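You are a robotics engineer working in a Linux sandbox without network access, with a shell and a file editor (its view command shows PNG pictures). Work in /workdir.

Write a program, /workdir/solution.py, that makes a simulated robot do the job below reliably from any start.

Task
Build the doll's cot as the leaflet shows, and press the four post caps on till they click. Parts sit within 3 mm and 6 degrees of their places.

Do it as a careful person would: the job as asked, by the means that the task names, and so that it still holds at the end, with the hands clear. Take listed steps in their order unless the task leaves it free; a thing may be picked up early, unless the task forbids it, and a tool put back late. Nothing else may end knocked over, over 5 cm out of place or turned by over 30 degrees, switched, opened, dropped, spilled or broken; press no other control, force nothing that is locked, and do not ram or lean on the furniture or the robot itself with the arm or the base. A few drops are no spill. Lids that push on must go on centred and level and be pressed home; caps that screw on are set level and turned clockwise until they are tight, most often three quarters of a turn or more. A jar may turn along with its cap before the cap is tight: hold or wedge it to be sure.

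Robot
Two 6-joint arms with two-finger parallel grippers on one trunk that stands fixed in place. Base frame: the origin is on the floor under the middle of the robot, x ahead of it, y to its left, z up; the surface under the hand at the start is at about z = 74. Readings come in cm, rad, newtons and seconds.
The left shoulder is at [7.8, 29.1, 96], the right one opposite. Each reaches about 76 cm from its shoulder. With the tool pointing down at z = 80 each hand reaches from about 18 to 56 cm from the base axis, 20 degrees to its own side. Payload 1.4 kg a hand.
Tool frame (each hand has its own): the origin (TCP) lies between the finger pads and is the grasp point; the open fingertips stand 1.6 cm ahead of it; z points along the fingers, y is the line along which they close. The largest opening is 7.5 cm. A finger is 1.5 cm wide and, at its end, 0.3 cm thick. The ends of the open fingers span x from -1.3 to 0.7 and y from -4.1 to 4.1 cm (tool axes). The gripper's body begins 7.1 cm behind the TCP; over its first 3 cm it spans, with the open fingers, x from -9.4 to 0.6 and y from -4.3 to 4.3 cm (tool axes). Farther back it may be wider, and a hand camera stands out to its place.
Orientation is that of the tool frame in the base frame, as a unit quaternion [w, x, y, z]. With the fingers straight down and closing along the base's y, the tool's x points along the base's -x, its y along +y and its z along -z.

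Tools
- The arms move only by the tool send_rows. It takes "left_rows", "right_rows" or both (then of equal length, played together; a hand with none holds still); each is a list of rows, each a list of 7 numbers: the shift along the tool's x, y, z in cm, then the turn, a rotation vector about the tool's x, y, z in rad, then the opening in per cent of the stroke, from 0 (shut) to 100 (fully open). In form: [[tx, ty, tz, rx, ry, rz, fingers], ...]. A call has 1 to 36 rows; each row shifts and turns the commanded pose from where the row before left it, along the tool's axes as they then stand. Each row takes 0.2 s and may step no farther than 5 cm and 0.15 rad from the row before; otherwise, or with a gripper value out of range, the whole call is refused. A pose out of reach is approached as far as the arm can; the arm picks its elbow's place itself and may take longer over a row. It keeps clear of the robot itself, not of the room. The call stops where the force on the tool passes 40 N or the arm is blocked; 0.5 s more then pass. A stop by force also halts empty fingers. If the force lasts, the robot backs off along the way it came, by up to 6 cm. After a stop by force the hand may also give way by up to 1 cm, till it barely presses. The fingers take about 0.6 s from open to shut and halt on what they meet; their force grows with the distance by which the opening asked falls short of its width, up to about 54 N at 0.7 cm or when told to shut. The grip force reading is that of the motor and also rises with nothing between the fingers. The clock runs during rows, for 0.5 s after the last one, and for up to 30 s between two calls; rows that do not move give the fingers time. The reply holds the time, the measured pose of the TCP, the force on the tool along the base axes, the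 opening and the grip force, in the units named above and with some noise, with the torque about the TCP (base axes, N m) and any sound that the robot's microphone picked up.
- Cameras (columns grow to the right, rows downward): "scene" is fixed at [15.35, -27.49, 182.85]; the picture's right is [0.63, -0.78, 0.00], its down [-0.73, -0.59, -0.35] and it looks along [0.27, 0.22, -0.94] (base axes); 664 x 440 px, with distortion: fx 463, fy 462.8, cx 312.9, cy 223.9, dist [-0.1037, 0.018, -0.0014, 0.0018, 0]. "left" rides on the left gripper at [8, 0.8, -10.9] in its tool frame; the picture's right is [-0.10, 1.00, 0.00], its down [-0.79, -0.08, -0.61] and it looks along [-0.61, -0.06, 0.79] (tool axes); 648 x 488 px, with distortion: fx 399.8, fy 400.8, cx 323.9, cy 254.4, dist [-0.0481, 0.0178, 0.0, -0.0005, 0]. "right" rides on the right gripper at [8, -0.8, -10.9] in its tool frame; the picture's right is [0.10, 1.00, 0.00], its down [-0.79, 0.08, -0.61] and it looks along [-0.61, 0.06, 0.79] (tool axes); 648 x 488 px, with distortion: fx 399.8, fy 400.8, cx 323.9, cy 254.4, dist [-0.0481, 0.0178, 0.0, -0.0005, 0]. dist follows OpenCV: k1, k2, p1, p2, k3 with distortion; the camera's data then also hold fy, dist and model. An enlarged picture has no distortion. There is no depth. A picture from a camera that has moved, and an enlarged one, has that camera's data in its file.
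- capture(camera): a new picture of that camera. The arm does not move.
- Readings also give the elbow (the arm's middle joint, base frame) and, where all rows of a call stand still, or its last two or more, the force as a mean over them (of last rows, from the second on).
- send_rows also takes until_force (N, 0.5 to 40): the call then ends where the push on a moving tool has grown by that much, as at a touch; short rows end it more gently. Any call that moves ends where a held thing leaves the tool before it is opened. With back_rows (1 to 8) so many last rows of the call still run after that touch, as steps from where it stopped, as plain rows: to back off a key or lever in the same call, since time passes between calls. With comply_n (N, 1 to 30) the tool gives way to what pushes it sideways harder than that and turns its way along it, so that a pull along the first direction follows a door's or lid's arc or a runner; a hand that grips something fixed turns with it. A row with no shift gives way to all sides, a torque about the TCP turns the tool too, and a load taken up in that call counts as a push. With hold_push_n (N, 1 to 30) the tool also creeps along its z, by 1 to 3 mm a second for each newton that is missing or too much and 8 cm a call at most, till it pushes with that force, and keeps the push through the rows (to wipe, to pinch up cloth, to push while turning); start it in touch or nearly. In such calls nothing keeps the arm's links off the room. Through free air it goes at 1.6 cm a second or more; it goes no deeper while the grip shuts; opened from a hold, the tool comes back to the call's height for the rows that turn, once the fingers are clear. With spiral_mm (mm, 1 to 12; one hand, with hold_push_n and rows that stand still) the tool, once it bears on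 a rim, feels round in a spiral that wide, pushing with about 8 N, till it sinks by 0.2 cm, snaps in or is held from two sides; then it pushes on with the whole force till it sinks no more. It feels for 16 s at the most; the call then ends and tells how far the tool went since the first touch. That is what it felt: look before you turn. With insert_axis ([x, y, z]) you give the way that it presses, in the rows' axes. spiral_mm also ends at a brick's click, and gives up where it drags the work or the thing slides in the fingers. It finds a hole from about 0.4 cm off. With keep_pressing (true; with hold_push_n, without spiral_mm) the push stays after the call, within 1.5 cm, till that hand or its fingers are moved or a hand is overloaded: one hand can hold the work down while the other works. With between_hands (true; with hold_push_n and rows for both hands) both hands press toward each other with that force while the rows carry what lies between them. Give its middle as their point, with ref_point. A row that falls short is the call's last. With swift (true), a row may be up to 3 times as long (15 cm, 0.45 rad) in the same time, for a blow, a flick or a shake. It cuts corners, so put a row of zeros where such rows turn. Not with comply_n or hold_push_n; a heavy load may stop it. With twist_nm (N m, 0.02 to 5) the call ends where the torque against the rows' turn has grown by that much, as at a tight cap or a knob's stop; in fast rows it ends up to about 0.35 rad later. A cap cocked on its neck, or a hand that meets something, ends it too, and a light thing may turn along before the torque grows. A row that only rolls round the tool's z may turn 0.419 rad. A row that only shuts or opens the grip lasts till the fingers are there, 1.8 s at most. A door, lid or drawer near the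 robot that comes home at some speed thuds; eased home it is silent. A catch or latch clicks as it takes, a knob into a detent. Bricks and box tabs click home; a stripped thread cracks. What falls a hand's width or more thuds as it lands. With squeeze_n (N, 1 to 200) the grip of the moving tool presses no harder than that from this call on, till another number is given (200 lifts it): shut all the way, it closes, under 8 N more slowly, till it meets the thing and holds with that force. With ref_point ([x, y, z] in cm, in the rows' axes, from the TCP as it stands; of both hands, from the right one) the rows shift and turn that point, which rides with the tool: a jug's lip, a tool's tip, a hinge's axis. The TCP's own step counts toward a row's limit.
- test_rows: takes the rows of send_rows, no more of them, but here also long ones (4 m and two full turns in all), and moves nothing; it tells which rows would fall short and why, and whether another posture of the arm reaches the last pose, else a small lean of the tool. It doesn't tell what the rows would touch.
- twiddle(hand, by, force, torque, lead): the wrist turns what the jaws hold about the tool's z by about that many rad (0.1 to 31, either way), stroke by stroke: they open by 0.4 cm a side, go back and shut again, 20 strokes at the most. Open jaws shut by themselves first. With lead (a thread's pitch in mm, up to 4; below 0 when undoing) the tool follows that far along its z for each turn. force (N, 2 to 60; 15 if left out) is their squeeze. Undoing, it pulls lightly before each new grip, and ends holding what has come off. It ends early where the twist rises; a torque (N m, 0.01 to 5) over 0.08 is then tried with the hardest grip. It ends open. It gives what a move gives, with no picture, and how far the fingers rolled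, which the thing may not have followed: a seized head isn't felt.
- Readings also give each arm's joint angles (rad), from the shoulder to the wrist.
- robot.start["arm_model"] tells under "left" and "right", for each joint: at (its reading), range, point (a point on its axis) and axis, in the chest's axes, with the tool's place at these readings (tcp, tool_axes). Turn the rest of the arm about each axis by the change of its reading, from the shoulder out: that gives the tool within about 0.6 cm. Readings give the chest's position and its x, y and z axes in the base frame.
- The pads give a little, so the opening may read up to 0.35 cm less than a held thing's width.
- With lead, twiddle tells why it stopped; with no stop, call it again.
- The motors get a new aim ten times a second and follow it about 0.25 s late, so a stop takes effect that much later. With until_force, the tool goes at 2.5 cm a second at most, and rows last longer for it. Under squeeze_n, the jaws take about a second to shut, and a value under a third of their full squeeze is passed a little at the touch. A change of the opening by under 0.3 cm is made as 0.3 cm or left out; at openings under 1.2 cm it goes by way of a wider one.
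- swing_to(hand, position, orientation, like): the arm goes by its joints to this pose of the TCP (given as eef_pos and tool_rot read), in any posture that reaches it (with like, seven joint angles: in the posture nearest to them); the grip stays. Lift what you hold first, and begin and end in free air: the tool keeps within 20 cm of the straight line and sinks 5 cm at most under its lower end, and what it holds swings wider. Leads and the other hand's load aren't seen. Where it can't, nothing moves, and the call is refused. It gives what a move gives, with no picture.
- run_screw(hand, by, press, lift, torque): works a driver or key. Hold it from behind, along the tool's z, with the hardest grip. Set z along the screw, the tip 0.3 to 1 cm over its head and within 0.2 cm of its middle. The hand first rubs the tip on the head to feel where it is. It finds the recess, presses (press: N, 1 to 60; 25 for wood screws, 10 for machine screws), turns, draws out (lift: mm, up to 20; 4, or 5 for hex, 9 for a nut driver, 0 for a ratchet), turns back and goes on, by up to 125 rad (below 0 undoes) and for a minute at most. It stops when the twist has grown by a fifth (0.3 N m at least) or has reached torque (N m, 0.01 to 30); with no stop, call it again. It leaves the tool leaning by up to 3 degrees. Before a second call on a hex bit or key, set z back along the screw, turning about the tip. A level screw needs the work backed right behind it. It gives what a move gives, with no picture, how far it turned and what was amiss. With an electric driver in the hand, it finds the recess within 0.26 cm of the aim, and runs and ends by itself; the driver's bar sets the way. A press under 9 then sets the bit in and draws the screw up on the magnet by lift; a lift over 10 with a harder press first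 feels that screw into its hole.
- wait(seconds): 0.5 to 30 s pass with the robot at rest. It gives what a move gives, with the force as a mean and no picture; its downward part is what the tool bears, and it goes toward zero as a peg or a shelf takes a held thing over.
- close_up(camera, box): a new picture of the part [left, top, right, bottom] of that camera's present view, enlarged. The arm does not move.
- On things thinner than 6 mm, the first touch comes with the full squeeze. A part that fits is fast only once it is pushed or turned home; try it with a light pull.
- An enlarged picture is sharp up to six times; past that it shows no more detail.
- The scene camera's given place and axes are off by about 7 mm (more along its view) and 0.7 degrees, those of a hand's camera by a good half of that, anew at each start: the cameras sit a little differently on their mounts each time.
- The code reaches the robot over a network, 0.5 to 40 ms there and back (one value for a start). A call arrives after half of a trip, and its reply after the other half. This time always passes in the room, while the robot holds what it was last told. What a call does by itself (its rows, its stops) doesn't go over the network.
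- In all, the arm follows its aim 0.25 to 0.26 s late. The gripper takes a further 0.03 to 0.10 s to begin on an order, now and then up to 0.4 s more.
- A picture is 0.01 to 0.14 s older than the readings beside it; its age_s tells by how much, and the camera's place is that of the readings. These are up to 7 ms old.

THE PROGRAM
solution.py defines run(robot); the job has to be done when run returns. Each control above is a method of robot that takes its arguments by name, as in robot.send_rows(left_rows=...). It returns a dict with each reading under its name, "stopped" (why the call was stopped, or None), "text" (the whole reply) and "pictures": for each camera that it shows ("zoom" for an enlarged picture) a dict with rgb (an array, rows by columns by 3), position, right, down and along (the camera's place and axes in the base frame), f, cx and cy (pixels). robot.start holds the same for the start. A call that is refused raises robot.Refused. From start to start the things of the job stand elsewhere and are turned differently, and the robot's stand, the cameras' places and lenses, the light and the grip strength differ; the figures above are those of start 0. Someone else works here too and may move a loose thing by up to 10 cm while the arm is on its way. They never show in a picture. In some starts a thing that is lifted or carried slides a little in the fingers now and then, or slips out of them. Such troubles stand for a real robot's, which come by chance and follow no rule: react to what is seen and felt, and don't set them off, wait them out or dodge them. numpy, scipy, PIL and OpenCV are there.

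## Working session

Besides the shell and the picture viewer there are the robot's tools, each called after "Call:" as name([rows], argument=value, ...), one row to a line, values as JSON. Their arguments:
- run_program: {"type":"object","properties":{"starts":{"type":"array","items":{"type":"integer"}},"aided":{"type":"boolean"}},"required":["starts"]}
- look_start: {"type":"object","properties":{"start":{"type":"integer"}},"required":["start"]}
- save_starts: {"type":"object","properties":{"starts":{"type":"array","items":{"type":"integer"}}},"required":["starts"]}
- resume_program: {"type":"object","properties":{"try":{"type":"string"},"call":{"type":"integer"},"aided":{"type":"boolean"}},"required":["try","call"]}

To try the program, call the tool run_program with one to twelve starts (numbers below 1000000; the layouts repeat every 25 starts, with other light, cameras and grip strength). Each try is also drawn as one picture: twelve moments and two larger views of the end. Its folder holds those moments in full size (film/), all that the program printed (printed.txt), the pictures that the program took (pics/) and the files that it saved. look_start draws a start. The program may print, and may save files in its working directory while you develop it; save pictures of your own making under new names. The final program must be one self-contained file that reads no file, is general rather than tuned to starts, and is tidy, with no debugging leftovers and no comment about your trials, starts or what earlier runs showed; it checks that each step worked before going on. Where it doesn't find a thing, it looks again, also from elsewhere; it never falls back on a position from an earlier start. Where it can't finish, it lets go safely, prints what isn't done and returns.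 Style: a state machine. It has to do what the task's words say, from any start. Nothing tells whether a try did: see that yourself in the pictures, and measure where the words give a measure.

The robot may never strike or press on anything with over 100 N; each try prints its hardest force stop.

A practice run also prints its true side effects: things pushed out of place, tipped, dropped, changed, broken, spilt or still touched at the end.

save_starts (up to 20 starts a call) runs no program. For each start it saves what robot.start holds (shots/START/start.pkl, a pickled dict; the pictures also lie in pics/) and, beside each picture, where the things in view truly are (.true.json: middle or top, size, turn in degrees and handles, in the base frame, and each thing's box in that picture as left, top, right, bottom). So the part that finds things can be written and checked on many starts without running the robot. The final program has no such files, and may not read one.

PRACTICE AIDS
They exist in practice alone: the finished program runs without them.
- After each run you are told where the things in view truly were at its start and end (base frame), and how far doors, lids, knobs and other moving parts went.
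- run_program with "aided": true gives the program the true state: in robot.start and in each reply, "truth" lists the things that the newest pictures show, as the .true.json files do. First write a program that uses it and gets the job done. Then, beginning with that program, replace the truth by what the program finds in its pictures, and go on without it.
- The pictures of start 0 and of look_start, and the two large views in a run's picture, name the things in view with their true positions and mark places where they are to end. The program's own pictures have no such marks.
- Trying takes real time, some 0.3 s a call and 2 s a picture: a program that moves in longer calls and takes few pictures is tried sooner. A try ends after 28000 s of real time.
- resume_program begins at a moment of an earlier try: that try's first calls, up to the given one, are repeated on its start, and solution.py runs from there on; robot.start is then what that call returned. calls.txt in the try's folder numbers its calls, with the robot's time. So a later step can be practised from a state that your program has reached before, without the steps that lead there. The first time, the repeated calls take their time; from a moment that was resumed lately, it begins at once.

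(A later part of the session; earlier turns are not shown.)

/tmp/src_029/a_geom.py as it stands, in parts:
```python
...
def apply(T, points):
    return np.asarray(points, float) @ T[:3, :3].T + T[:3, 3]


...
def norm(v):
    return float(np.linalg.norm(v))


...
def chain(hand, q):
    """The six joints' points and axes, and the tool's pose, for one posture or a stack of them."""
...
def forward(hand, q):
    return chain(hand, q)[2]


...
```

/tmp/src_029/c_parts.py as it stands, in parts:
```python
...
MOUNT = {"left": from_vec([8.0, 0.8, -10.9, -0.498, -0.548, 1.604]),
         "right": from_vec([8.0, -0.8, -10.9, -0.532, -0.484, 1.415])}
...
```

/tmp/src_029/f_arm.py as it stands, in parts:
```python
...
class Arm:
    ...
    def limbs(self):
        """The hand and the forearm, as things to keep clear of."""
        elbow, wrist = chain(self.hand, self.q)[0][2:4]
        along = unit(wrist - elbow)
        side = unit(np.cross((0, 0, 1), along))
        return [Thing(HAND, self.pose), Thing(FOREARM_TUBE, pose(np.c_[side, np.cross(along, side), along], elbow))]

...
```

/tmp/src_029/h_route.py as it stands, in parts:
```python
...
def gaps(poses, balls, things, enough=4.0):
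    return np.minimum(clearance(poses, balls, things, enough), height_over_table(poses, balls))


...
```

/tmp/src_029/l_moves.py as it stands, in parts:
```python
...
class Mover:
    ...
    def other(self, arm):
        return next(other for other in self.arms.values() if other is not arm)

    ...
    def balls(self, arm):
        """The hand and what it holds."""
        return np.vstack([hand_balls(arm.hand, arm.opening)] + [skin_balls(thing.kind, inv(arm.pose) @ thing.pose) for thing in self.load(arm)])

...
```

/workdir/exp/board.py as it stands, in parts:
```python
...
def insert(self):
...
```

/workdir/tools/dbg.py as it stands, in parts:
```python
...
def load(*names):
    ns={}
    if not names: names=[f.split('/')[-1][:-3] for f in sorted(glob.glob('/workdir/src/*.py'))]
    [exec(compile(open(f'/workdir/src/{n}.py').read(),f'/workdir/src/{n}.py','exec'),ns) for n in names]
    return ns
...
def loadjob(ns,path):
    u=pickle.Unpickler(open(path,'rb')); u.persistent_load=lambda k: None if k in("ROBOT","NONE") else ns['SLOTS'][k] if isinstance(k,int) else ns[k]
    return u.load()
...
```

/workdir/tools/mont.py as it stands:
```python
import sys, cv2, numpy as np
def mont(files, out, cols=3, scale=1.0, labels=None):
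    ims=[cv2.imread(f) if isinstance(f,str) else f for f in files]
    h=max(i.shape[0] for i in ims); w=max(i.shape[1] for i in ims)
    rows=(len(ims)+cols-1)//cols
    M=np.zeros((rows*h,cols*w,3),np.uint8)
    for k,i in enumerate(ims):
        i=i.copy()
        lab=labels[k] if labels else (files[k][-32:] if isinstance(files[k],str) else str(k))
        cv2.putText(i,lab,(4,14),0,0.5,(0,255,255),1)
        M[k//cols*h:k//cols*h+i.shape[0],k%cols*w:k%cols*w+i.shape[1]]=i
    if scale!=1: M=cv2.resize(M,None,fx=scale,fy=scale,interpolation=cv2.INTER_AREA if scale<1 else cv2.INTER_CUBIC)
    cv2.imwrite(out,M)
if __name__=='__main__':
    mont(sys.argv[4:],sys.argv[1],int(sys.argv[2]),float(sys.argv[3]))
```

```bash
cd /workdir && python3 tools/brief.py runs/029_start131 runs/029_start119 runs/029_start123 | cut -c1-420
```

```text
# runs/029_start131

48 r ost cap p0.60 c10.2 set (-0.1,0.3,-0.01)
73 r slat p0.55 c6.6. P-0.28/1.03 C-0.23/1.07. P-1.03/0.47 S-0.87/-0.84 C-0.83/-0.81 H-0.16 ok n79 s1.0 z-0.09 T(0.0,0.1,0.0,0)
124 r slat p0.15 c1.3.. P-0.89/0.52 S-0.84/-0.74 C-0.78/-0.63 H-0.13 ok n83 s1.0 z-0.01 T(-0.1,0.0,0.0,0)
167 r slat p0.55 c4.3.. P-0.87/0.52 S-0.81/-0.80 C-0.79/-0.76 H-0.09 ok n79 s1.0 z-0.04 T(-0.0,-0.0,0.0,0)
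211 l adboard p0.55 c1.8.... P-0.95/-0.50 S-1.30/-1.15 C-1.23/-1.04 H-0.14 ok n75 s0.6 z0.05 T(0.0,0.0,-0.0,0)
273 r otboard p0.40 c2.4.. P-0.47/-0.02 S-1.01/-0.96 C-1.03/-0.98 H-0.09 ok n72 s0.67 z0.00 T(0.1,0.1,0.0,0) ok n76 s0.99 z-0.04 T(0.1,0.1,0.0,0)
333 r spindle p0.30 c2.0. P-1.25 H-0.03 ok n112 s1.0 z0.02 T(-0.0,0.1,-0.1,0)
372 r spindle p0.45 c2.6 desc(0.0,-0.5,-0.5)... P-1.30 H-0.10 ok n102 s1.0 z0.04 T(-0.0,0.1,-0.1,0)
425 r spindle p0.45 c2.2... P-1.26 H-0.04 ok n105 s1.0 z0.03 T(-0.0,-0.0,-0.1,0)
478 r spindle p0.45 c2.1.. P-1.23 H-0.02 ok n113 s1.0 z0.04 T(0.0,0.0,-0.1,0)
526 r spindle p0.15 c1.5.. P-1.17 H0.05 ok n113 s0.97 z0.08 T(0.1,0.1,-0.1,0)
572 r spindle p0.15 c1.5 desc(-0.2,-0.5,0.1)... P-1.24 H-0.02 ok n112 s0.98 z0.07 T(0.1,0.1,-0.1,0)
621 r spindle p0.30 c1.6... P-1.24 H-0.06 ok n118 s1.0 z0.05 T(0.1,0.0,-0.1,0)
670 l spindle p0.30 c2.0. P-1.16 H0.04 ok n66 s0.97 z0.11 T(0.1,0.0,-0.1,0)
707 r op rail p0.45 c2.5... P-0.20... P-0.22. P-0.11. P-0.25... P-0.12. P-0.14... P-1.56 H-0.05 ok n105 s0.97 z0.00 T(-0.0,0.0,0.0,0)
867 r op rail p0.00 c2.1... P-2.05 H0.02 ok n161 s0.95 z0.04 T(0.0,0.0,0.0,0)
913 r ost cap p0.00 c3.2. P-0.25. snap P-1.25 H-0.17
966 l ost cap p0.75 c4.1. snap P-1.37 H-0.24
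1002 r ost cap p0.00 c3.0... P-1.12 H-0.02 snap H-0.16
1049 l ost cap p0.30 c3.5. P-1.19 H-0.06 H-0.14 snap H-0.31 END 1088
# runs/029_start119

50 r ost cap p0.15 c1.4 set (0.1,0.2,0.00)
74 r frame p0.00 c2.5 set (0.1,-0.1,-0.00)
96 r slat p0.55 c4.7... P-0.74/0.65 S-0.92/-0.82 C-0.86/-0.77 H-0.18 ok n80 s1.0 z-0.07 T(0.1,0.0,0.0,0)
152 r slat p0.00 c1.3. P-0.60/0.71 S-0.85/-0.80 C-0.84/-0.78 H-0.14 ok n84 s1.0 z0.00 T(0.1,-0.1,0.0,0)
189 r slat p0.55 c4.5. P-0.75/0.64 S-0.86/-0.88 C-0.80/-0.83 H-0.08 ok n80 s1.0 z-0.06 T(0.1,0.1,0.0,0)
230 r otboard p0.95 c6.7 !256 the right arm fell short!... P-0.51/-0.03 !297 the right arm fell short!.. P-0.28/0.28 C-0.20/0.35. P-0.57/0.04 !349 the right arm fell short!.... P-0.56/0.03 S-0.96/-0.56 C-0.92/-0.51 !403 the right arm fell short!.... P-0.10/0.53 C0.00/0.64... P-0.62/0.00 !484 the right arm fell short!.. P-0.67/-0.02 S-1.24/-1.04 C-1.19/-0.95 !525 the right arm fell short!..... P-0.67/-0.20 S-1.38/-1.1
# runs/029_start123

47 r frame p0.00 c2.7 set (0.1,0.4,-0.00)
69 r slat p0.55 c4.5... P-0.95/0.42 S-0.88/-0.83 C-0.82/-0.79 H-0.12 ok n82 s1.0 z-0.03 T(0.0,0.1,0.0,0)
118 r slat p0.75 c3.2. P-0.48/0.72 S-0.86/-0.78 heldnone39 C-0.81/-0.70 H-0.08 ok n52 s1.0 z-0.02 T(-0.1,-0.1,0.0,0)
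161 r slat p0.55 c4.5... P-1.02/0.47 S-0.84/-0.82 C-0.84/-0.82 H-0.13 ok n82 s1.0 z-0.06 T(-0.1,-0.1,0.0,0)
210 l adboard p0.55 c11.9 HAND225 p0.90... P-0.74/-0.27 S-1.09/-0.96 C-1.08/-0.92 H-0.10 ok n74 s0.8 z0.07 T(-0.0,-0.1,-0.0,0)
287 l otboard p0.55 c10.7..... P-0.78/-0.27 S-1.58/-1.48 C-1.58/-1.47 H-0.22 ok n73 s0.6 z0.01 T(-0.1,0.1,0.0,0)
363 r spindle p0.90 c2.9... P-1.33 H-0.19 ok n99 s0.91 z0.07 T(-0.1,-0.0,-0.1,0)
412 r spindle p0.60 c2.7 desc(0.4,0.1,0.5).. P-1.38 H-0.11 ok n113 s0.99 z0.04 T(-0.0,0.0,-0.1,0)
454 r spindle p0.60 c2.1. P-1.35 H-0.15 ok n111 s1.0 z0.01 T(-0.1,0.0,-0.1,0)
494 r spindle p0.75 c2.5... P-0.12.. P-0.15... P-0.14. P-1.16 H-0.03 ok n106 s1.0 z0.04 T(-0.0,0.0,-0.1,0)
597 l spindle p0.45 c2.5... P-1.25 H-0.05 ok n93 s0.99 z0.12 T(0.0,-0.0,-0.1,0)
644 l spindle p0.60 c2.9. P-1.23 H0.00 ok n76 s0.86 z-0.01 T(-0.1,0.0,-0.1,0)
681 r spindle p0.75 c2.5 desc(0.3,0.4,0.5).. P-0.30... P-1.24 H-0.07 ok n110 s0.98 z0.10 T(0.0,-0.1,-0.1,0)
749 r spindle p0.60 c2.5... P-1.24 H-0.03 ok n118 s0.96 z0.09 T(-0.0,0.0,-0.1,0)
798 r op rail p0.75 c5.2.. P-1.35 H-0.11 ok n128 s0.99 z-0.01 T(-0.1,-0.1,0.0,0)
842 r op rail p0.30 c2.1. P-1.70 H0.02 ok n165 s0.97 z-0.00 T(-0.0,-0.1,0.0,0)
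885 r ost cap p0.75 c4.3... P-1.17 H-0.06 H-0.26 snap H-0.49
933 r ost cap p0.75 c5.0 desc(0.4,0.5,0.2). P-0.30.. P-0.26... P-0.29. P-0.30... P-0.28... P-0.27... P-0.26... P-0.31... P-1.20 H-0.10 H-0.25 snap H-0.46
1157 r ost cap p0.00 c3.6. P-1.03 H0.12 H0.02 snap H-0.16
1190 r ost cap p0.15 c3.4.. P-1.13 H0.01 snap H-0.18 END 1232
```

```bash
cd /workdir && cat src/a_geom.py src/b_solid.py | head -260; grep -n "HAND\b\|FOREARM_TUBE\|^BODY\|def hand_balls" -A4 src/c_parts.py | head -90
```

```text
import contextlib
import copy
import functools
import itertools
import math

import cv2
import numpy as np
from scipy import linalg, ndimage, optimize
from scipy.sparse import csgraph
from scipy.spatial import ConvexHull
from scipy.spatial.transform import Rotation

# ---------------------------------------------------------------- poses


def pose(rot=None, at=(0, 0, 0)):
    """A 4 x 4 pose from a rotation matrix and a place."""
    T = np.eye(4)
    if rot is not None:
        T[:3, :3] = rot
    T[:3, 3] = at
    return T


def shift(x=0.0, y=0.0, z=0.0):
    return pose(None, (x, y, z))


def turn(x=0.0, y=0.0, z=0.0):
    return pose(cv2.Rodrigues(np.array([x, y, z], float))[0])


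def flat(x, y, z, yaw):
    """An upright pose."""
    return shift(x, y, z) @ turn(z=yaw)


def inv(T):
    return pose(T[:3, :3].T, -T[:3, :3].T @ T[:3, 3])


def apply(T, points):
    return np.asarray(points, float) @ T[:3, :3].T + T[:3, 3]


def rotvec(T):
    return Rotation.from_matrix(T[:3, :3]).as_rotvec()


def to_vec(T):
    return np.r_[T[:3, 3], rotvec(T)]


def from_vec(v):
    return shift(*v[:3]) @ turn(*v[3:6])


def yaw_of(T):
    return math.atan2(T[1, 0], T[0, 0])


def wrap(angle, period=2 * math.pi):
    return (angle + period / 2) % period - period / 2


def unit(v):
    v = np.asarray(v, float)
    return v / np.maximum(np.linalg.norm(v, axis=-1, keepdims=True), 1e-12)


def norm(v):
    return float(np.linalg.norm(v))


def moved(poses, by):
    """A pose or a stack of poses, shifted along the room's axes."""
    poses = np.array(poses)
    poses[..., :3, 3] += by
    return poses


def raised(poses, height):
    return moved(poses, (0, 0, height))


def between(A, B, share):
    """The pose that lies a share of the way from A to B."""
    T = A @ turn(*(share * rotvec(inv(A) @ B)))
    T[:3, 3] = A[:3, 3] + share * (B[:3, 3] - A[:3, 3])
    return T


DOWN = pose(np.diag([-1.0, 1.0, -1.0]))


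def tool_pose(at, heading, pitch=0.0):
    """The tool with level jaws: its camera faces the heading, its fingers lean that way by pitch."""
    return flat(*at, heading) @ turn(y=-pitch) @ DOWN


# ---------------------------------------------------------------- the arms' build

SIDE = {"left": -1.0, "right": 1.0}
UPPER_ARM, FOREARM, FOREARM_KINK = 26.4, math.hypot(24.5, 6.0), math.atan2(6.0, 24.5)
WRIST_DROP = 7.4
WRIST_IN_TOOL = np.array([-4.4, 0.0, -16.63])
JOINT_LOW = np.array([-1.5, -1.2, 0.25, -1.53, 0.45, -2.05])
JOINT_HIGH = np.array([2.0, 2.05, 2.75, 1.53, 2.69, 2.05])


def shoulder(hand):
    return np.array([6.0, -30.0 * SIDE[hand], 96.0])


def hinge(axis, angle, at=(0, 0, 0)):
    """A step followed by a turn about one of the three axes, for one angle or a stack of them."""
    T = np.tile(shift(*at), (*np.shape(angle), 1, 1))
    i, j = (axis + 1) % 3, (axis + 2) % 3
    T[..., i, i] = T[..., j, j] = np.cos(angle)
    T[..., j, i], T[..., i, j] = np.sin(angle), -np.sin(angle)
    return T


def chain(hand, q):
    """The six joints' points and axes, and the tool's pose, for one posture or a stack of them."""
    s, q, right_angle = SIDE[hand], np.moveaxis(np.asarray(q, float), -1, 0), math.pi / 2
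    T, points, axes = np.eye(4), [], []
    for axis, sign, angle, step in ((2, s, q[0], shoulder(hand)), (1, 1, q[1], (2, 0, 0)),
                                    (1, 1, q[2] - right_angle, (0, 0, UPPER_ARM)), (1, 1, q[3] - right_angle, (24.5, 0, 6)),
                                    (0, -s, q[4] - right_angle, (0, 0, -WRIST_DROP)), (2, -s, q[5], (0, 0, 0))):
        T = T @ hinge(axis, sign * angle, step)
        points.append(T[..., :3, 3])
        axes.append(sign * T[..., :3, axis])
    return np.stack(points, -2), np.stack(axes, -2), T @ (DOWN @ shift(*-WRIST_IN_TOOL))


def forward(hand, q):
    return chain(hand, q)[2]


def jacobian(hand, q, point):
    """The shift of a point that rides with the tool, and the tool's turn, for each joint's turn."""
    points, axes, _ = chain(hand, q)
    return np.vstack([np.cross(axes, point - points).T, axes.T])


def inverse(hand, T):
    """Joint angles for a pose or a stack of poses; where it is out of reach, the arm is stretched."""
    s = SIDE[hand]
    R = T[..., :3, :3]
    w = T[..., :3, 3] + R @ WRIST_IN_TOOL - shoulder(hand)
    az = np.arctan2(w[..., 1], w[..., 0])
    c, n = np.cos(az)[..., None], np.sin(az)[..., None]
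    M = R * [-1, 1, -1]
    m0, m1 = c * M[..., 0, :] + n * M[..., 1, :], c * M[..., 1, :] - n * M[..., 0, :]
    lean = np.arctan2(m0[..., 2], M[..., 2, 2])
    sway = -np.arcsin(np.clip(m1[..., 2], -1, 1))
    roll = np.arctan2(m1[..., 0], m1[..., 1])
    dx = np.hypot(w[..., 0], w[..., 1]) - 2 + WRIST_DROP * np.sin(lean)
    dz = w[..., 2] + WRIST_DROP * np.cos(lean)
    span = np.hypot(dx, dz)
    bend = np.arccos(np.clip((span ** 2 - UPPER_ARM ** 2 - FOREARM ** 2) / (2 * UPPER_ARM * FOREARM), -1, 1))
    q1 = np.arctan2(dx, dz) - np.arctan2(FOREARM * np.sin(bend), UPPER_ARM + FOREARM * np.cos(bend))
    q2 = bend + FOREARM_KINK
    return np.stack([s * az, q1, q2, lean + math.pi - q1 - q2, math.pi / 2 - s * sway, -s * roll], -1)


def room(q):
    """How far a posture is from the arm's limits, in about cm."""
    span = np.sqrt(UPPER_ARM ** 2 + FOREARM ** 2 + 2 * UPPER_ARM * FOREARM * np.cos(q[..., 2] - FOREARM_KINK))
    return np.minimum(15 * np.minimum(q - JOINT_LOW, JOINT_HIGH - q).min(-1), UPPER_ARM + FOREARM - span)


# ---------------------------------------------------------------- solids

WOOD, HOLE, BLUE, YELLOW, PINK, GREEN, WHITE, BROWN, METAL = range(9)
NOTHING = -1


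class Solid:
    """A convex piece of one material, with sample points along its edges."""

    def __init__(self, corners, material, drawn=True, pitch=0.3):
        corners = np.asarray(corners, float)
        hull = ConvexHull(corners)
        self.material, self.corners = material, corners[hull.vertices]
        self.planes = np.unique(np.round(hull.equations, 5) + 0.0, axis=0)
        self.middle = (corners.min(0) + corners.max(0)) / 2
        self.radius = np.linalg.norm(corners - self.middle, axis=1).max()
        samples = []
        for face, (simplex, others) in enumerate(zip(hull.simplices, hull.neighbors)):
            for k, other in enumerate(others):
                n0, n1 = hull.equations[face, :3], hull.equations[other, :3]
                if drawn and other > face and n0 @ n1 < 0.99995:
                    a, b = corners[np.delete(simplex, k)]
                    count = max(1, round(norm(b - a) / pitch))
                    samples += [np.r_[a + (b - a) * (i + 0.5) / count, unit(b - a), n0, n1] for i in range(count)]
        self.samples = np.array(samples).reshape(-1, 12)

    def depth(self, origin, rays):
        """How far each unit ray runs before it meets the solid."""
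        slope = rays @ self.planes[:, :3].T
        slope[np.abs(slope) < 1e-9] = 1e-9
        t = -(self.planes[:, :3] @ origin + self.planes[:, 3]) / slope
        enter, leave = np.where(slope < 0, t, 0).max(1), np.where(slope > 0, t, np.inf).min(1)
        return np.where(enter < leave, enter, np.inf)


class Body:
    """A rigid thing made of solids. Its square edges count as creases if it is one plain piece, holes aside."""

    def __init__(self, solids):
        self.solids = solids
        self.samples = np.vstack([s.samples for s in solids])
        self.materials = np.concatenate([np.full(len(s.samples), s.material) for s in solids])
        plain = sum(s.material != HOLE for s in solids) == 1
        self.creases = plain & (self.materials != HOLE) & ((self.samples[:, 6:9] * self.samples[:, 9:]).sum(1) < 0.3)
        self.corners = np.vstack([s.corners for s in solids])
        self.middles, self.radii = np.array([s.middle for s in solids]), np.array([s.radius for s in solids])


def box(xs, ys, zs, material, **options):
    return Solid(list(itertools.product(xs, ys, zs)), material, **options)


def round_solid(x, y, profile, material, sides=20, **options):
    """An upright solid of revolution from (radius, height) pairs."""
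    a = np.arange(sides) * 2 * math.pi / sides
    grow = 2 / (1 + math.cos(math.pi / sides))
    rings = [np.c_[x + r * grow * np.cos(a), y + r * grow * np.sin(a), np.full(sides, z)] for r, z in profile]
    return Solid(np.vstack(rings), material, **options)


def hole(x, y, z, radius):
    return round_solid(x, y, [(radius, z - 0.02), (radius, z + 0.004)], HOLE, sides=14)


def cast(scene, rays):
    """Depth and material of what each ray from the camera meets in a list of (body, pose in the camera)."""
    depth, material = np.full(len(rays), np.inf), np.full(len(rays), NOTHING)
    for body, T in scene:
        origin, local = inv(T)[:3, 3], rays @ T[:3, :3]
        to_middles = body.middles - origin
        passing = (to_middles ** 2).sum(1)[:, None] - (to_middles @ local.T) ** 2 < body.radii[:, None] ** 2
        for k in np.flatnonzero(passing.any(1)):
            near = np.flatnonzero(passing[k])
            found = body.solids[k].depth(origin, local[near])
            nearer = found < depth[near]
            depth[near[nearer]], material[near[nearer]] = found[nearer], body.solids[k].material
    return depth, material
131:def hand_balls(hand, opening):
132-    finger = FINGER_BALLS + [0, opening / 2, 0, 0]
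133-    return np.vstack([finger, finger * [1, -1, 1, 1], PALM_BALLS, np.r_[apply(MOUNT[hand], (0, 0, -1.2)), 2.1]])
134-
135-
--
156:HAND = Kind("hand", METAL, PALM.solids,
157-            [block((-0.9 * (2.2 - z), 0.7), (-5, 5), (z, z + 1)) for z in np.arange(-5, 1)]
158-            + [block((-12, 3), (-8, 8), (-12, -4.5)), column(-4.4, 0, (-30, -12), 7.5), block((0, 13), (-5.5, 5.5), (-16.5, -7))])
159:FOREARM_TUBE = Kind("forearm", METAL, PALM.solids, [column(0, 0, (-6, FOREARM + 6), 8.0)])
160-
161-
162-class Thing:
163-    """Something of a kind, placed in the room or on a parent: another thing or a hand. It may be `slack` off its place."""
--
178:BODY = [Thing(TRUNK, shift(z=TABLE))]
179-
180-
181-def clearance(poses, balls, things, enough=4.0):
182-    """For each of a stack of poses, the least gap between the balls that ride with it and the things, up to `enough`."""
```

```bash
cd /workdir && grep -n "TEXT" runs/029_start119/log.txt | cut -c1-260 | head -12; cat > /tmp/v2.py <<'E'
import sys; sys.path.insert(0,'tools')
from dbg import *
ns=load(); globals().update({k:v for k,v in ns.items() if not k.startswith('__')})
import re,os
def segdist(a,b):
    return np.linalg.norm(a[:,None]-b,axis=-1).min()
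for d in sorted(glob.glob('runs/02[89]_start*')):
    for f in sorted(glob.glob(d+'/state_*_recover.pk')+glob.glob(d+'/state_*_check.pk')):
        try: job,_,c=loadjob(ns,f)
        except Exception as e: continue
        if not job.watched: continue
        L,R=job.arms['left'],job.arms['right']
        def parts(a):
            p=chain(a.hand,a.q)[0]; T=forward(a.hand,a.q)
            return dict(up=np.linspace(p[1],p[2],12),fore=np.linspace(p[2],p[3],12),wr=np.linspace(p[3],p[4],5),hand=np.linspace(p[4],apply(T,(-4.4,0,-7)),5),fing=np.linspace(apply(T,(-4.4,0,-7)),T[:3,3],5),cam=apply(T@MOUNT[a.hand],[(0,0,0)]))
        A,B=parts(L),parts(R)
        ds=sorted((round(segdist(A[i],B[j]),1),i,j) for i in A for j in B)[:3]
        w=job.mover.other(job.errand.arm)
        print(f[5:],job.errand.thing.kind.name[:5],[(float(a),b,c) for a,b,c in ds],'gap',gaps(w.pose,job.mover.balls(w),job.errand.arm.limbs(),10).round(1))
E
python3 /tmp/v2.py | head -60; sed -n 120,206p src/c_parts.py
```

```text
171:[255 p58 59s] TEXT ['right hand out of reach, approached as far as the arm can: row 1 (row 1: the arm would meet the other arm; short by 1.0 cm and 0.035 rad)']
194:[296 p67 61s] TEXT ['right hand out of reach, approached as far as the arm can: row 3 (row 3: the arm would meet the other arm; short by 0.4 cm and 0.017 rad)']
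225:[348 p80 65s] TEXT ['right hand out of reach, approached as far as the arm can: row 1 (row 1: the arm would meet the other arm; short by 0.3 cm and 0.017 rad)']
258:[402 p93 69s] TEXT ['right hand out of reach, approached as far as the arm can: row 7 (row 7: the arm would meet the other arm; short by 0.7 cm and 0.0 rad)']
305:[483 p114 74s] TEXT ['right hand out of reach, approached as far as the arm can: row 1 (row 1: the arm would meet the other arm; short by 0.4 cm and 0.017 rad)']
330:[524 p123 78s] TEXT ['right hand out of reach, approached as far as the arm can: row 4 (row 4: the arm would meet the other arm; short by 0.4 cm and 0.0 rad)']
367:[585 p138 82s] TEXT ['right hand out of reach, approached as far as the arm can: row 5 (row 5: the arm would meet the other arm; short by 0.6 cm and 0.0 rad)']
386:[624 p145 85s] TEXT ['right hand out of reach, approached as far as the arm can: row 1 (row 1: the arm would meet the other arm; short by 0.4 cm and 0.017 rad)']
409:[664 p154 88s] TEXT ['right hand out of reach, approached as far as the arm can: row 2 (row 2: the arm would meet the other arm; short by 0.4 cm and 0.017 rad)']
446:[723 p169 92s] TEXT ['right hand out of reach, approached as far as the arm can: row 7 (row 7: the arm would meet the other arm; short by 0.6 cm and 0.0 rad)']
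028_start105/state_0360_check.pk headb [(17.4, 'fing', 'fing'), (17.4, 'fing', 'hand'), (20.4, 'hand', 'hand')] gap [7.1]
028_start105/state_0449_check.pk footb [(17.8, 'fing', 'hand'), (18.4, 'fing', 'fing'), (18.4, 'fing', 'wr')] gap [5.]
028_start105/state_0712_check.pk spind [(15.4, 'fing', 'fing'), (16.1, 'hand', 'fing'), (18.1, 'fing', 'hand')] gap [5.8]
028_start107/state_0133_check.pk slat [(15.8, 'fing', 'fing'), (15.8, 'fing', 'hand'), (18.3, 'hand', 'fing')] gap [6.7]
028_start107/state_0429_check.pk headb [(18.1, 'fing', 'fing'), (18.1, 'hand', 'fing'), (18.9, 'fore', 'fing')] gap [4.2]
028_start107/state_0451_recover.pk footb [(31.9, 'fing', 'up'), (32.5, 'hand', 'up'), (35.4, 'fing', 'cam')] gap [10.]
028_start107/state_0457_recover.pk footb [(32.2, 'fing', 'up'), (32.8, 'hand', 'up'), (35.7, 'fing', 'cam')] gap [10.]
028_start107/state_0463_recover.pk footb [(32.3, 'fing', 'up'), (32.9, 'hand', 'up'), (35.9, 'fing', 'cam')] gap [10.]
028_start107/state_0470_recover.pk footb [(32.2, 'fing', 'up'), (32.8, 'hand', 'up'), (35.7, 'fing', 'cam')] gap [10.]
028_start107/state_0476_recover.pk footb [(32.3, 'fing', 'up'), (32.9, 'hand', 'up'), (35.8, 'fing', 'cam')] gap [10.]
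028_start107/state_0483_recover.pk footb [(32.5, 'fing', 'up'), (33.0, 'hand', 'up'), (36.0, 'fing', 'cam')] gap [10.]
028_start107/state_0489_recover.pk footb [(32.1, 'fing', 'up'), (32.7, 'hand', 'up'), (35.6, 'fing', 'cam')] gap [10.]
028_start107/state_0495_recover.pk footb [(32.4, 'fing', 'up'), (33.0, 'hand', 'up'), (35.9, 'fing', 'cam')] gap [10.]
028_start107/state_0501_recover.pk footb [(32.4, 'fing', 'up'), (32.9, 'hand', 'up'), (35.9, 'fing', 'cam')] gap [10.]
028_start108/state_0384_check.pk footb [(16.6, 'hand', 'fing'), (16.9, 'fing', 'fing'), (17.7, 'wr', 'fing')] gap [5.4]
028_start108/state_0451_check.pk headb [(16.1, 'fing', 'fing'), (16.1, 'fing', 'hand'), (19.0, 'hand', 'hand')] gap [6.4]
028_start108/state_0677_check.pk spind [(19.0, 'fing', 'cam'), (19.1, 'fing', 'hand'), (19.1, 'fing', 'wr')] gap [6.1]
028_start113/state_0363_check.pk headb [(17.9, 'fing', 'fing'), (17.9, 'hand', 'fing'), (19.6, 'fore', 'fing')] gap [4.8]
028_start113/state_0583_check.pk footb [(17.9, 'fing', 'fing'), (17.9, 'hand', 'fing'), (21.4, 'wr', 'fing')] gap [5.9]
028_start114/state_0293_check.pk slat [(22.6, 'fing', 'cam'), (23.3, 'fing', 'hand'), (23.5, 'fing', 'fing')] gap [10.]
028_start115/state_0912_check.pk headb [(11.9, 'fing', 'fing'), (12.3, 'hand', 'fing'), (15.8, 'fing', 'hand')] gap [2.1]
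028_start115/state_1052_check.pk footb [(14.9, 'hand', 'fing'), (15.4, 'wr', 'fing'), (15.9, 'fing', 'fing')] gap [2.7]
028_start116/state_0704_recover.pk slat [(22.2, 'fing', 'fing'), (22.3, 'fing', 'hand'), (24.3, 'hand', 'fing')] gap [10.]
028_start116/state_1461_check.pk headb [(17.7, 'fing', 'fing'), (17.7, 'hand', 'fing'), (20.3, 'wr', 'fing')] gap [7.6]
028_start116/state_1512_check.pk footb [(16.8, 'fing', 'hand'), (17.0, 'fing', 'wr'), (17.7, 'fing', 'fing')] gap [3.4]
029_start117/state_0241_check.pk headb [(17.7, 'fing', 'fing'), (17.7, 'hand', 'fing'), (20.0, 'wr', 'fing')] gap [6.9]
029_start117/state_0340_check.pk footb [(17.9, 'fing', 'hand'), (18.3, 'fing', 'fing'), (18.7, 'fing', 'wr')] gap [5.5]
029_start117/state_0566_check.pk spind [(15.4, 'fing', 'fing'), (15.5, 'hand', 'fing'), (16.0, 'fing', 'hand')] gap [2.9]
029_start119/state_0256_recover.pk footb [(17.0, 'fing', 'fing'), (17.2, 'hand', 'fore'), (17.4, 'fing', 'fore')] gap [3.]
029_start119/state_0297_recover.pk footb [(16.7, 'fing', 'fore'), (16.7, 'hand', 'fore'), (17.4, 'fing', 'fing')] gap [2.]
029_start119/state_0349_recover.pk footb [(16.8, 'fing', 'fore'), (16.8, 'hand', 'fore'), (17.4, 'fing', 'fing')] gap [2.1]
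029_start119/state_0403_recover.pk footb [(16.5, 'fing', 'fore'), (16.5, 'hand', 'fore'), (17.6, 'fing', 'fing')] gap [1.8]
029_start119/state_0484_recover.pk footb [(16.8, 'fing', 'fore'), (16.8, 'hand', 'fore'), (17.3, 'fing', 'fing')] gap [2.1]
029_start119/state_0525_recover.pk footb [(16.5, 'fing', 'fore'), (16.5, 'hand', 'fore'), (17.5, 'fing', 'fing')] gap [1.9]
029_start119/state_0586_recover.pk footb [(16.5, 'fing', 'fore'), (16.5, 'hand', 'fore'), (17.7, 'fing', 'fing')] gap [1.8]
029_start119/state_0625_recover.pk footb [(16.8, 'fing', 'fore'), (16.8, 'hand', 'fore'), (17.3, 'fing', 'fing')] gap [2.2]
029_start119/state_0665_recover.pk footb [(16.7, 'fing', 'fore'), (16.7, 'hand', 'fore'), (17.6, 'fing', 'fing')] gap [2.1]
029_start120/state_0252_check.pk slat [(18.7, 'fing', 'fing'), (20.0, 'fing', 'hand'), (22.9, 'hand', 'fing')] gap [10.]
029_start120/state_0382_check.pk footb [(18.5, 'fing', 'fing'), (18.5, 'fing', 'hand'), (18.6, 'fing', 'fore')] gap [3.9]
029_start120/state_0475_check.pk headb [(14.8, 'fing', 'fing'), (14.8, 'hand', 'fing'), (17.6, 'hand', 'hand')] gap [3.6]
029_start122/state_0424_check.pk headb [(17.8, 'fing', 'fing'), (18.2, 'hand', 'fing'), (22.0, 'fing', 'hand')] gap [8.1]
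029_start122/state_0488_check.pk footb [(18.3, 'fing', 'cam'), (20.6, 'fing', 'hand'), (20.6, 'fing', 'wr')] gap [6.2]
029_start123/state_0160_check.pk slat [(18.8, 'fing', 'cam'), (20.1, 'fing', 'hand'), (20.1, 'fing', 'wr')] gap [6.8]
029_start123/state_0286_check.pk headb [(15.4, 'fing', 'fing'), (15.4, 'fing', 'hand'), (17.4, 'fing', 'wr')] gap [5.]
029_start123/state_0362_check.pk footb [(16.6, 'fing', 'fing'), (16.6, 'hand', 'fing'), (18.9, 'wr', 'fing')] gap [7.1]
029_start131/state_0272_check.pk headb [(16.3, 'fing', 'fing'), (16.3, 'hand', 'fing'), (18.9, 'hand', 'hand')] gap [7.1]
029_start131/state_0328_check.pk footb [(15.9, 'fing', 'hand'), (16.1, 'fing', 'fing'), (17.2, 'fing', 'wr')] gap [6.1]
029_start135/state_0370_check.pk headb [(17.4, 'fing', 'fing'), (17.4, 'hand', 'fing'), (19.2, 'wr', 'fing')] gap [6.9]
029_start135/state_0525_check.pk footb [(17.4, 'hand', 'fing'), (17.7, 'fing', 'fing'), (18.5, 'wr', 'fing')] gap [5.9]
029_start139/state_0157_check.pk slat [(20.0, 'fing', 'hand'), (20.0, 'fing', 'wr'), (20.5, 'hand', 'hand')] gap [6.5]
029_start139/state_0321_check.pk footb [(16.2, 'hand', 'fing'), (16.4, 'fing', 'fing'), (17.7, 'wr', 'fing')] gap [6.7]
029_start139/state_0412_check.pk headb [(16.9, 'fing', 'fing'), (16.9, 'hand', 'fing'), (20.1, 'wr', 'fing')] gap [7.2]
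029_start139/state_0589_check.pk spind [(17.0, 'fing', 'fing'), (18.8, 'hand', 'fing'), (19.4, 'fing', 'hand')] gap [6.4]
029_start139/state_0801_recover.pk top r [(10.7, 'fing', 'fing'), (12.7, 'fing', 'hand'), (14.6, 'hand', 'fing')] gap [3.5]
        z -= pitch
    return np.array(balls + [(x, 1.45, z, 1.0) for x, z in HEEL])


FINGER_BALLS = finger_balls()
PALM_BALLS = np.array([(x, y, -7.75, 0.85) for x in np.linspace(-8.6, -0.2, 8) for y in np.linspace(-3.55, 3.55, 6)]
                      + [(-7.9, y, -9.6, 1.6) for y in (-1, 1)]
                      + [(-4.4, 0, z, r) for z, r in ((-9.8, 3.2), (-12, 3.4), (-15, 3.6), (-18, 4.5), (-23, 4.5))]
                      + [(x, 0, -12, 1.3) for x in (0.5, 2.5, 4.5, 6.5)])


def hand_balls(hand, opening):
    finger = FINGER_BALLS + [0, opening / 2, 0, 0]
    return np.vstack([finger, finger * [1, -1, 1, 1], PALM_BALLS, np.r_[apply(MOUNT[hand], (0, 0, -1.2)), 2.1]])


def guarded(balls):
    """The balls of a hand that the robot keeps clear of its own body: not those of the fingers' backs."""
    return balls[(balls[:, 0] > -0.7) | (balls[:, 2] < -7.1)]


def skin_balls(kind, place):
    """Points about 1.2 cm apart on the faces of a kind's blocks, as balls."""
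    balls = []
    for x, y, z, *half, rounding in kind.blocks:
        half[2] = max(half[2] - rounding, 0.0)
        grid = np.array(list(itertools.product(*(np.linspace(-h, h, 1 + math.ceil(2 * h / 1.2)) for h in half))))
        skin = grid[(abs(grid) > np.array(half) - 1e-6).any(1)]
        balls.append(np.c_[apply(place, skin + [x, y, z]), np.full(len(skin), rounding)])
    return np.vstack(balls)


# ---------------------------------------------------------------- things and the room between them

TRUNK = Kind("trunk", METAL, PALM.solids,
             [block((-10, 8), (-38, 38), (0, 27)), block((0, 17.0), (-44, 44), (5, 6.5))] + [column(6, 30 * s, (0, 27), 9.0) for s in BOTH])
HAND = Kind("hand", METAL, PALM.solids,
            [block((-0.9 * (2.2 - z), 0.7), (-5, 5), (z, z + 1)) for z in np.arange(-5, 1)]
            + [block((-12, 3), (-8, 8), (-12, -4.5)), column(-4.4, 0, (-30, -12), 7.5), block((0, 13), (-5.5, 5.5), (-16.5, -7))])
FOREARM_TUBE = Kind("forearm", METAL, PALM.solids, [column(0, 0, (-6, FOREARM + 6), 8.0)])


class Thing:
    """Something of a kind, placed in the room or on a parent: another thing or a hand. It may be `slack` off its place."""

    def __init__(self, kind, place=None, parent=None, slack=0.0):
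        self.kind, self.place, self.parent, self.slack = kind, place, parent, slack

    @property
    def pose(self):
        return self.place if self.parent is None else self.parent.pose @ self.place

    @property
    def root(self):
        """The thing that it stands on or in, else itself."""
        return self.parent if isinstance(self.parent, Thing) else self


BODY = [Thing(TRUNK, shift(z=TABLE))]


def clearance(poses, balls, things, enough=4.0):
    """For each of a stack of poses, the least gap between the balls that ride with it and the things, up to `enough`."""
    poses = np.reshape(poses, (-1, 4, 4))
    points = (balls[:, :3] @ poses[:, :3, :3].transpose(0, 2, 1) + poses[:, None, :3, 3]).reshape(-1, 3)
    radii, gaps = np.tile(balls[:, 3], len(poses)), np.full(len(points), float(enough))
    for thing in things:
        T, blocks = thing.pose, thing.kind.blocks
        outer = blocks[:, 3:6] + blocks[:, 6:] * [1, 1, 0]
        low, high = (blocks[:, :3] - outer).min(0), (blocks[:, :3] + outer).max(0)
        middle, half = apply(T, (low + high) / 2), abs(T[:3, :3]) @ (high - low) / 2
        near = np.flatnonzero(abs(points[:, 0] - middle[0]) - radii < half[0] + enough)
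        for axis in (1, 2):
            near = near[abs(points[near, axis] - middle[axis]) - radii[near] < half[axis] + enough]
        if len(near):
            local = (points[near] - T[:3, 3]) @ T[:3, :3]
            for piece in blocks:
                x, y, z = (abs(local - piece[:3]) - piece[3:6]).T
                side = np.hypot(np.maximum(x, 0), np.maximum(y, 0)) + np.minimum(np.maximum(x, y), 0) - piece[6]
                gap = np.hypot(np.maximum(side, 0), np.maximum(z, 0)) + np.minimum(np.maximum(side, z), 0)
                gaps[near] = np.minimum(gaps[near], gap - radii[near] - thing.slack)
    return gaps.reshape(len(poses), len(balls)).min(1)


def height_over_table(poses, balls):
    poses = np.reshape(poses, (-1, 4, 4))
    return (poses[:, 2, :3] @ balls[:, :3].T + poses[:, 2, 3:] - balls[:, 3]).min(1) - TABLE
```

```bash
cd /workdir && awk -F'[][ ]' '$2>=715 && $2<=866' runs/029_start131/log.txt | grep -v "frame in" | cut -c1-190 | sed 's/n=[0-9]* [0-9.]* [0-9.]* [0-9.]* x=[0-9.]* \[.*\] ERR//' | head -70; awk -F'[][ ]' '$2>=940 && $2<=1150' runs/029_start123/log.txt | cut -c1-190 | sed 's/ERR.*//' | head -50
```

```text
[717 p149 85s] descent [ 0.098 -0.107 -0.006  0.018 -0.048  0.059]
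[718 p149 85s] grasp miss [ 0.068  0.001  0.017  0.037 -0.057  0.017]
[720 p149 85s] opening 2.12 2.2
[721 p149 85s] == carry right top rail [ 32. -49.] to [ 0.  -6.4 13.5] pitch 0.45 at [0.  0.  1.8] cost 2.5
[726 p151 86s]   held in 151  (array([ 0.09,  0.12, -0.01]), 4)
[728 p152 86s]   held in 152  (array([ 0.07,  0.05, -0.05]), 1)
[728 p152 86s] == enter
[735 p153 86s]   held in 153  (array([-0.01,  0.05,  0.  ]), 1)
[735 p153 86s] miss [ 0.498  0.269  0.253  0.134 -0.328 -0.01 ] seen [ 0.567  0.117  0.201  0.105 -0.329 -0.05 ]
[740 p154 87s]   held in 154  (array([-0.01,  0.  ,  0.07]), 1)
[740 p154 87s] miss [ 0.357  0.16   0.317  0.213 -0.232  0.029] seen [ 0.314  0.223  0.33   0.201 -0.224  0.047]
[745 p155 87s]   held in 155  (array([-0.06,  0.01,  0.  ]), 1)
[745 p155 87s] miss [ 0.091 -0.008  0.402  0.086 -0.211 -0.027] seen [ 0.119 -0.034  0.398  0.062 -0.221 -0.028]
[750 p155 87s]   press -0.19990693599680753
[753 p156 87s]   held in 156  (array([ 0.06,  0.1 , -0.03]), 1)
[760 p157 87s]   held in 157  (array([-0.03,  0.08, -0.08]), 0)
[760 p157 87s] miss [-0.124  0.012 -0.017  0.085 -0.037  0.027] seen [-0.118  0.033 -0.021  0.077 -0.034  0.031]
[765 p158 88s]   held in 158  (array([-0.04,  0.  ,  0.01]), 1)
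[765 p158 88s] miss [ 0.006  0.126  0.188  0.118 -0.073  0.042] seen [ 0.005  0.142  0.188  0.106 -0.071  0.051]
[767 p159 88s]   held in 159  (array([-0.06, -0.01, -0.03]), 0)
[767 p159 88s] miss [-0.022  0.041  0.008  0.011 -0.017  0.043] seen [-0.013  0.062  0.03   0.008 -0.02   0.049]
[772 p159 88s]   press -0.21907493836212666
[775 p160 88s]   held in 160  (array([-0.02,  0.05, -0.01]), 1)
[780 p161 88s]   held in 161  (array([-0.11,  0.06,  0.04]), 0)
[780 p161 88s] miss [-0.008  0.027 -0.029  0.03  -0.025 -0.029] seen [ 0.008  0.01  -0.034  0.016 -0.025 -0.032]
[785 p161 88s]   press -0.10747613709197879
[788 p162 89s]   held in 162  (array([ 0.01,  0.04, -0.01]), 1)
[794 p163 89s]   held in 163  (array([-0.09,  0.06,  0.03]), 0)
[794 p163 89s] miss [-0.051  0.088  0.04   0.058  0.014  0.041] seen [ 0.006  0.095  0.072  0.05  -0.007  0.039]
[799 p163 89s]   press -0.2519102188251594
[802 p164 89s]   held in 164  (array([-0.04,  0.03, -0.01]), 1)
[808 p165 90s]   held in 165  (array([-0.16,  0.03,  0.01]), 1)
[808 p165 90s] miss [ 0.081  0.019  0.405  0.027 -0.088 -0.011] seen [ 0.14  -0.097  0.394 -0.198 -0.088 -0.034]
[813 p166 90s]   held in 166  (array([-0.04,  0.  , -0.02]), 1)
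[813 p166 90s] miss [ 0.127  0.012  0.288  0.03  -0.129  0.017] seen [ 0.111  0.089  0.32   0.04  -0.128  0.032]
[818 p167 90s]   held in 167  (array([-0.17,  0.01,  0.03]), 0)
[818 p167 90s] miss [ 0.012  0.028  0.082  0.016 -0.063 -0.012] seen [ 0.009  0.018  0.073  0.014 -0.059 -0.011]
[823 p167 90s]   press -0.11862755927555213
[826 p168 90s]   held in 168  (array([-0.06,  0.  , -0.06]), 0)
[832 p169 91s]   held in 169  (array([-0.17,  0.06, -0.03]), 0)
[832 p169 91s] miss [ 0.016  0.049  0.027  0.017  0.021 -0.001] seen [ 0.062  0.02   0.033  0.021  0.011 -0.009]
[837 p169 91s]   press -0.13549065599198684
[840 p170 91s]   held in 170  (array([-0.08,  0.04,  0.01]), 1)
[846 p171 91s]   held in 171  (array([-0.1 ,  0.04, -0.01]), 1)
[846 p171 91s] miss [-0.102 -0.099  0.009 -0.055 -0.082 -0.036] seen [-0.052 -0.211  0.016 -0.258 -0.088 -0.059]
[851 p172 91s]   held in 172  (array([-0.03,  0.02, -0.06]), 1)
[851 p172 91s] miss [ 0.104  0.055  0.269  0.042 -0.125 -0.007] seen [ 0.129  0.035  0.262  0.037 -0.138 -0.017]
[856 p173 92s]   held in 173  (array([-0.11,  0.05, -0.02]), 1)
[856 p173 92s] miss [ 0.387  0.083  0.416  0.042 -0.289 -0.009] seen [ 0.367  0.112  0.417  0.038 -0.291 -0.005]
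[861 p173 92s]   press -1.5618891166568574
[861 p173 92s] == seat
[862 p173 92s]   down 0.11634701451716012
[863 p173 92s]   home -0.05387190491488525 [4.4, -0.1, 6.8] 
[866 p173 92s] == check
[940 p189 170s] descent [ 0.438  0.459  0.242  0.079 -0.08  -0.029]
[944 p189 170s] grasp miss [-0.057 -0.036  0.003 -0.034 -0.002  0.011]
[946 p189 170s] opening 2.17 2.3
[947 p189 170s] == carry right post cap [ 34. -10.] to [-11.9  -6.4  14.9] pitch 0.75 at [-0.5  0.3  1.8] cost 5.0
[951 p190 170s] frame in 190 right 537 0.91 0.83 0.74 x=1.1 [ 46.593 -15.909   1.571]
[952 p191 170s]   held in 191 n=50 0.88 0.68 0.70 x=0.6 [-0.055  0.017 -0.031 -0.    -0.    -0.   ] 
[954 p192 171s] frame in 192 right 522 0.93 0.67 0.77 x=0.8 [ 46.598 -15.92    1.571]
[954 p192 171s]   held in 192 n=50 0.86 0.62 0.74 x=0.2 [-0.063  0.021 -0.029 -0.001 -0.     0.   ] 
[954 p192 171s] == enter
[961 p193 171s] frame in 193 right 442 0.94 0.67 0.84 x=0.7 [ 46.594 -15.92    1.571]
[961 p193 171s]   held in 193 n=50 0.88 0.60 0.81 x=0.2 [-0.067  0.024 -0.031 -0.001 -0.     0.   ] 
[961 p193 171s] miss [ 0.009  0.025  0.131 -0.009 -0.046 -0.03 ] seen [-0.015  0.068  0.116 -0.01  -0.043 -0.021]
[966 p193 171s]   press -0.2987940424838964
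[969 p194 171s] frame in 194 right 555 0.92 0.66 0.72 x=0.8 [ 46.608 -15.95    1.571]
[969 p194 171s]   held in 194 n=50 0.92 0.66 0.89 x=0.1 [-0.068  0.026 -0.032 -0.001 -0.001  0.001] 
[977 p195 172s] frame in 195 right 468 0.94 0.62 0.79 x=0.9 [ 46.594 -15.946   1.572]
[977 p195 172s]   held in 195 n=50 0.96 0.66 0.92 x=0.2 [-0.073  0.028 -0.029 -0.001 -0.001  0.001] 
[977 p195 172s] miss [-0.096  0.057 -0.008 -0.008 -0.011 -0.01 ] seen [-0.109  0.094  0.024 -0.007 -0.013 -0.003]
[982 p196 172s] frame in 196 right 450 0.96 0.71 0.90 x=0.3 [ 46.595 -15.942   1.572]
[982 p196 172s]   held in 196 n=50 0.90 0.66 0.82 x=0.1 [-0.077  0.028 -0.03  -0.001 -0.001  0.001] 
[982 p196 172s] miss [-0.041  0.037  0.125  0.002 -0.006  0.001] seen [-0.029  0.053  0.117  0.002 -0.01   0.003]
[987 p196 172s]   press -0.2610357569039987
[990 p197 172s] frame in 197 right 544 0.95 0.70 0.78 x=0.6 [ 46.58  -15.965   1.572]
[990 p197 172s]   held in 197 n=50 0.94 0.72 0.90 x=0.1 [-0.076  0.028 -0.029 -0.002 -0.001  0.001] 
[997 p198 173s] frame in 198 right 429 0.95 0.68 0.81 x=0.7 [ 46.584 -15.946   1.573]
[997 p198 173s]   held in 198 n=50 0.96 0.74 0.92 x=0.1 [-0.077  0.029 -0.027 -0.002 -0.001  0.002] 
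[997 p198 173s] miss [-0.009  0.037  0.117  0.005  0.014 -0.061] seen [ 0.02   0.103  0.158  0.005  0.006 -0.05 ]
[1002 p199 173s] frame in 199 right 509 0.93 0.64 0.74 x=0.4 [ 46.579 -15.939   1.573]
[1002 p199 173s]   held in 199 n=50 0.94 0.74 0.88 x=0.0 [-0.077  0.029 -0.026 -0.002 -0.001  0.002] 
[1002 p199 173s] miss [-0.185  0.11  -0.462  0.029  0.066 -0.025] seen [-0.21   0.129 -0.485  0.029  0.072 -0.023]
[1008 p200 173s] frame in 200 right 509 0.95 0.65 0.88 x=1.1 [ 46.59  -15.953   1.573]
[1008 p200 173s]   held in 200 n=50 0.96 0.76 0.93 x=0.1 [-0.079  0.03  -0.026 -0.002 -0.001  0.002] 
[1008 p200 173s] miss [-0.446  0.322 -0.259  0.043  0.086  0.03 ] seen [-0.411  0.227 -0.266  0.039  0.081  0.019]
[1013 p200 173s]   press -0.2936134942908293
[1016 p201 173s] frame in 201 right 523 0.94 0.67 0.75 x=0.5 [ 46.592 -15.967   1.572]
[1016 p201 174s]   held in 201 n=50 0.96 0.70 0.93 x=0.1 [-0.077  0.03  -0.026 -0.002 -0.002  0.002] 
[1022 p202 174s] frame in 202 right 439 0.92 0.62 0.78 x=0.8 [ 46.601 -15.976   1.571]
[1022 p202 174s]   held in 202 n=49 0.94 0.63 0.87 x=0.1 [-0.078  0.031 -0.025 -0.002 -0.002  0.002] 
[1022 p202 174s] miss [ 0.018  0.01   0.265 -0.003 -0.043  0.001] seen [ 0.027 -0.027  0.282 -0.004 -0.048 -0.007]
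[1027 p202 174s]   press -0.29818096025703333
[1030 p203 174s] frame in 203 right 538 0.92 0.63 0.70 x=0.5 [ 46.592 -15.983   1.572]
[1030 p203 174s]   held in 203 n=50 0.94 0.70 0.90 x=0.1 [-0.075  0.031 -0.024 -0.002 -0.002  0.002] 
[1037 p204 174s] frame in 204 right 447 0.96 0.70 0.89 x=0.5 [ 46.583 -15.963   1.572]
[1037 p204 175s]   held in 204 n=49 0.94 0.61 0.87 x=0.1 [-0.077  0.032 -0.025 -0.002 -0.002  0.002] 
[1037 p204 175s] miss [ 0.223  0.042  0.01   0.016 -0.081  0.012] seen [ 0.22   0.127  0.034  0.018 -0.083  0.023]
[1042 p205 175s] frame in 205 right 454 0.93 0.66 0.78 x=1.4 [ 46.573 -15.955   1.573]
[1042 p205 175s]   held in 205 n=49 0.90 0.65 0.82 x=0.0 [-0.078  0.032 -0.024 -0.002 -0.002  0.002] 
[1042 p205 175s] miss [ 0.283 -0.057 -0.019 -0.004 -0.044 -0.044] seen [ 0.258 -0.037 -0.093 -0.008 -0.035 -0.037]
[1047 p206 175s] frame in 206 right 443 0.95 0.68 0.84 x=0.4 [ 46.576 -15.953   1.573]
[1047 p206 175s]   held in 206 n=49 0.90 0.61 0.83 x=0.0 [-0.077  0.033 -0.023 -0.002 -0.003  0.003] 
```

```bash
cd /workdir && for f in $(grep -l "LOST" runs/*/log.txt); do echo "$f: $(grep -h 'LOST' $f | cut -c1-90 | tr '\n' ';')"; done; ls -d runs/0[12]*_start* | wc -l; grep -h "STOPPED" runs/*/log.txt | sed 's/.*STOPPED//' | cut -c1-120 | sed 's/[0-9]\+/N/g' | sort | uniq -c | sort -rn | head
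```

```text
runs/026_start18/log.txt: [118 p32 38s] LOST slat [ 63.723 -62.561  76.085];
runs/027_start102/log.txt: [965 p212 87s] LOST top rail [ 68.703 -43.745  83.011];
runs/027_start103/log.txt: [1273 p255 83s] LOST post cap [ 38.266 -40.284  86.836];[1339 p278 106s] LOST post cap [ 33.307 -20.819  96.229];
runs/027_start110/log.txt: [912 p183 71s] LOST post cap [43.903  7.838 92.035];
runs/028_start113/log.txt: [1686 p534 576s] LOST top rail [ 39.347 -27.934  96.069];[1928 p638 820s] LOST top rail [ 46.346 -28.614  78.149];
84
      7  stopped in row N (right hand): the held thing left the tool; the commanded pose is now the measured one
      4  stopped in row N (right hand): the force on the tool passed its limit at N N (the readings are from after the stop); t
      2  stopped in row N (right hand): the force on the tool passed its limit at N N (the readings are from after the stop); 
```

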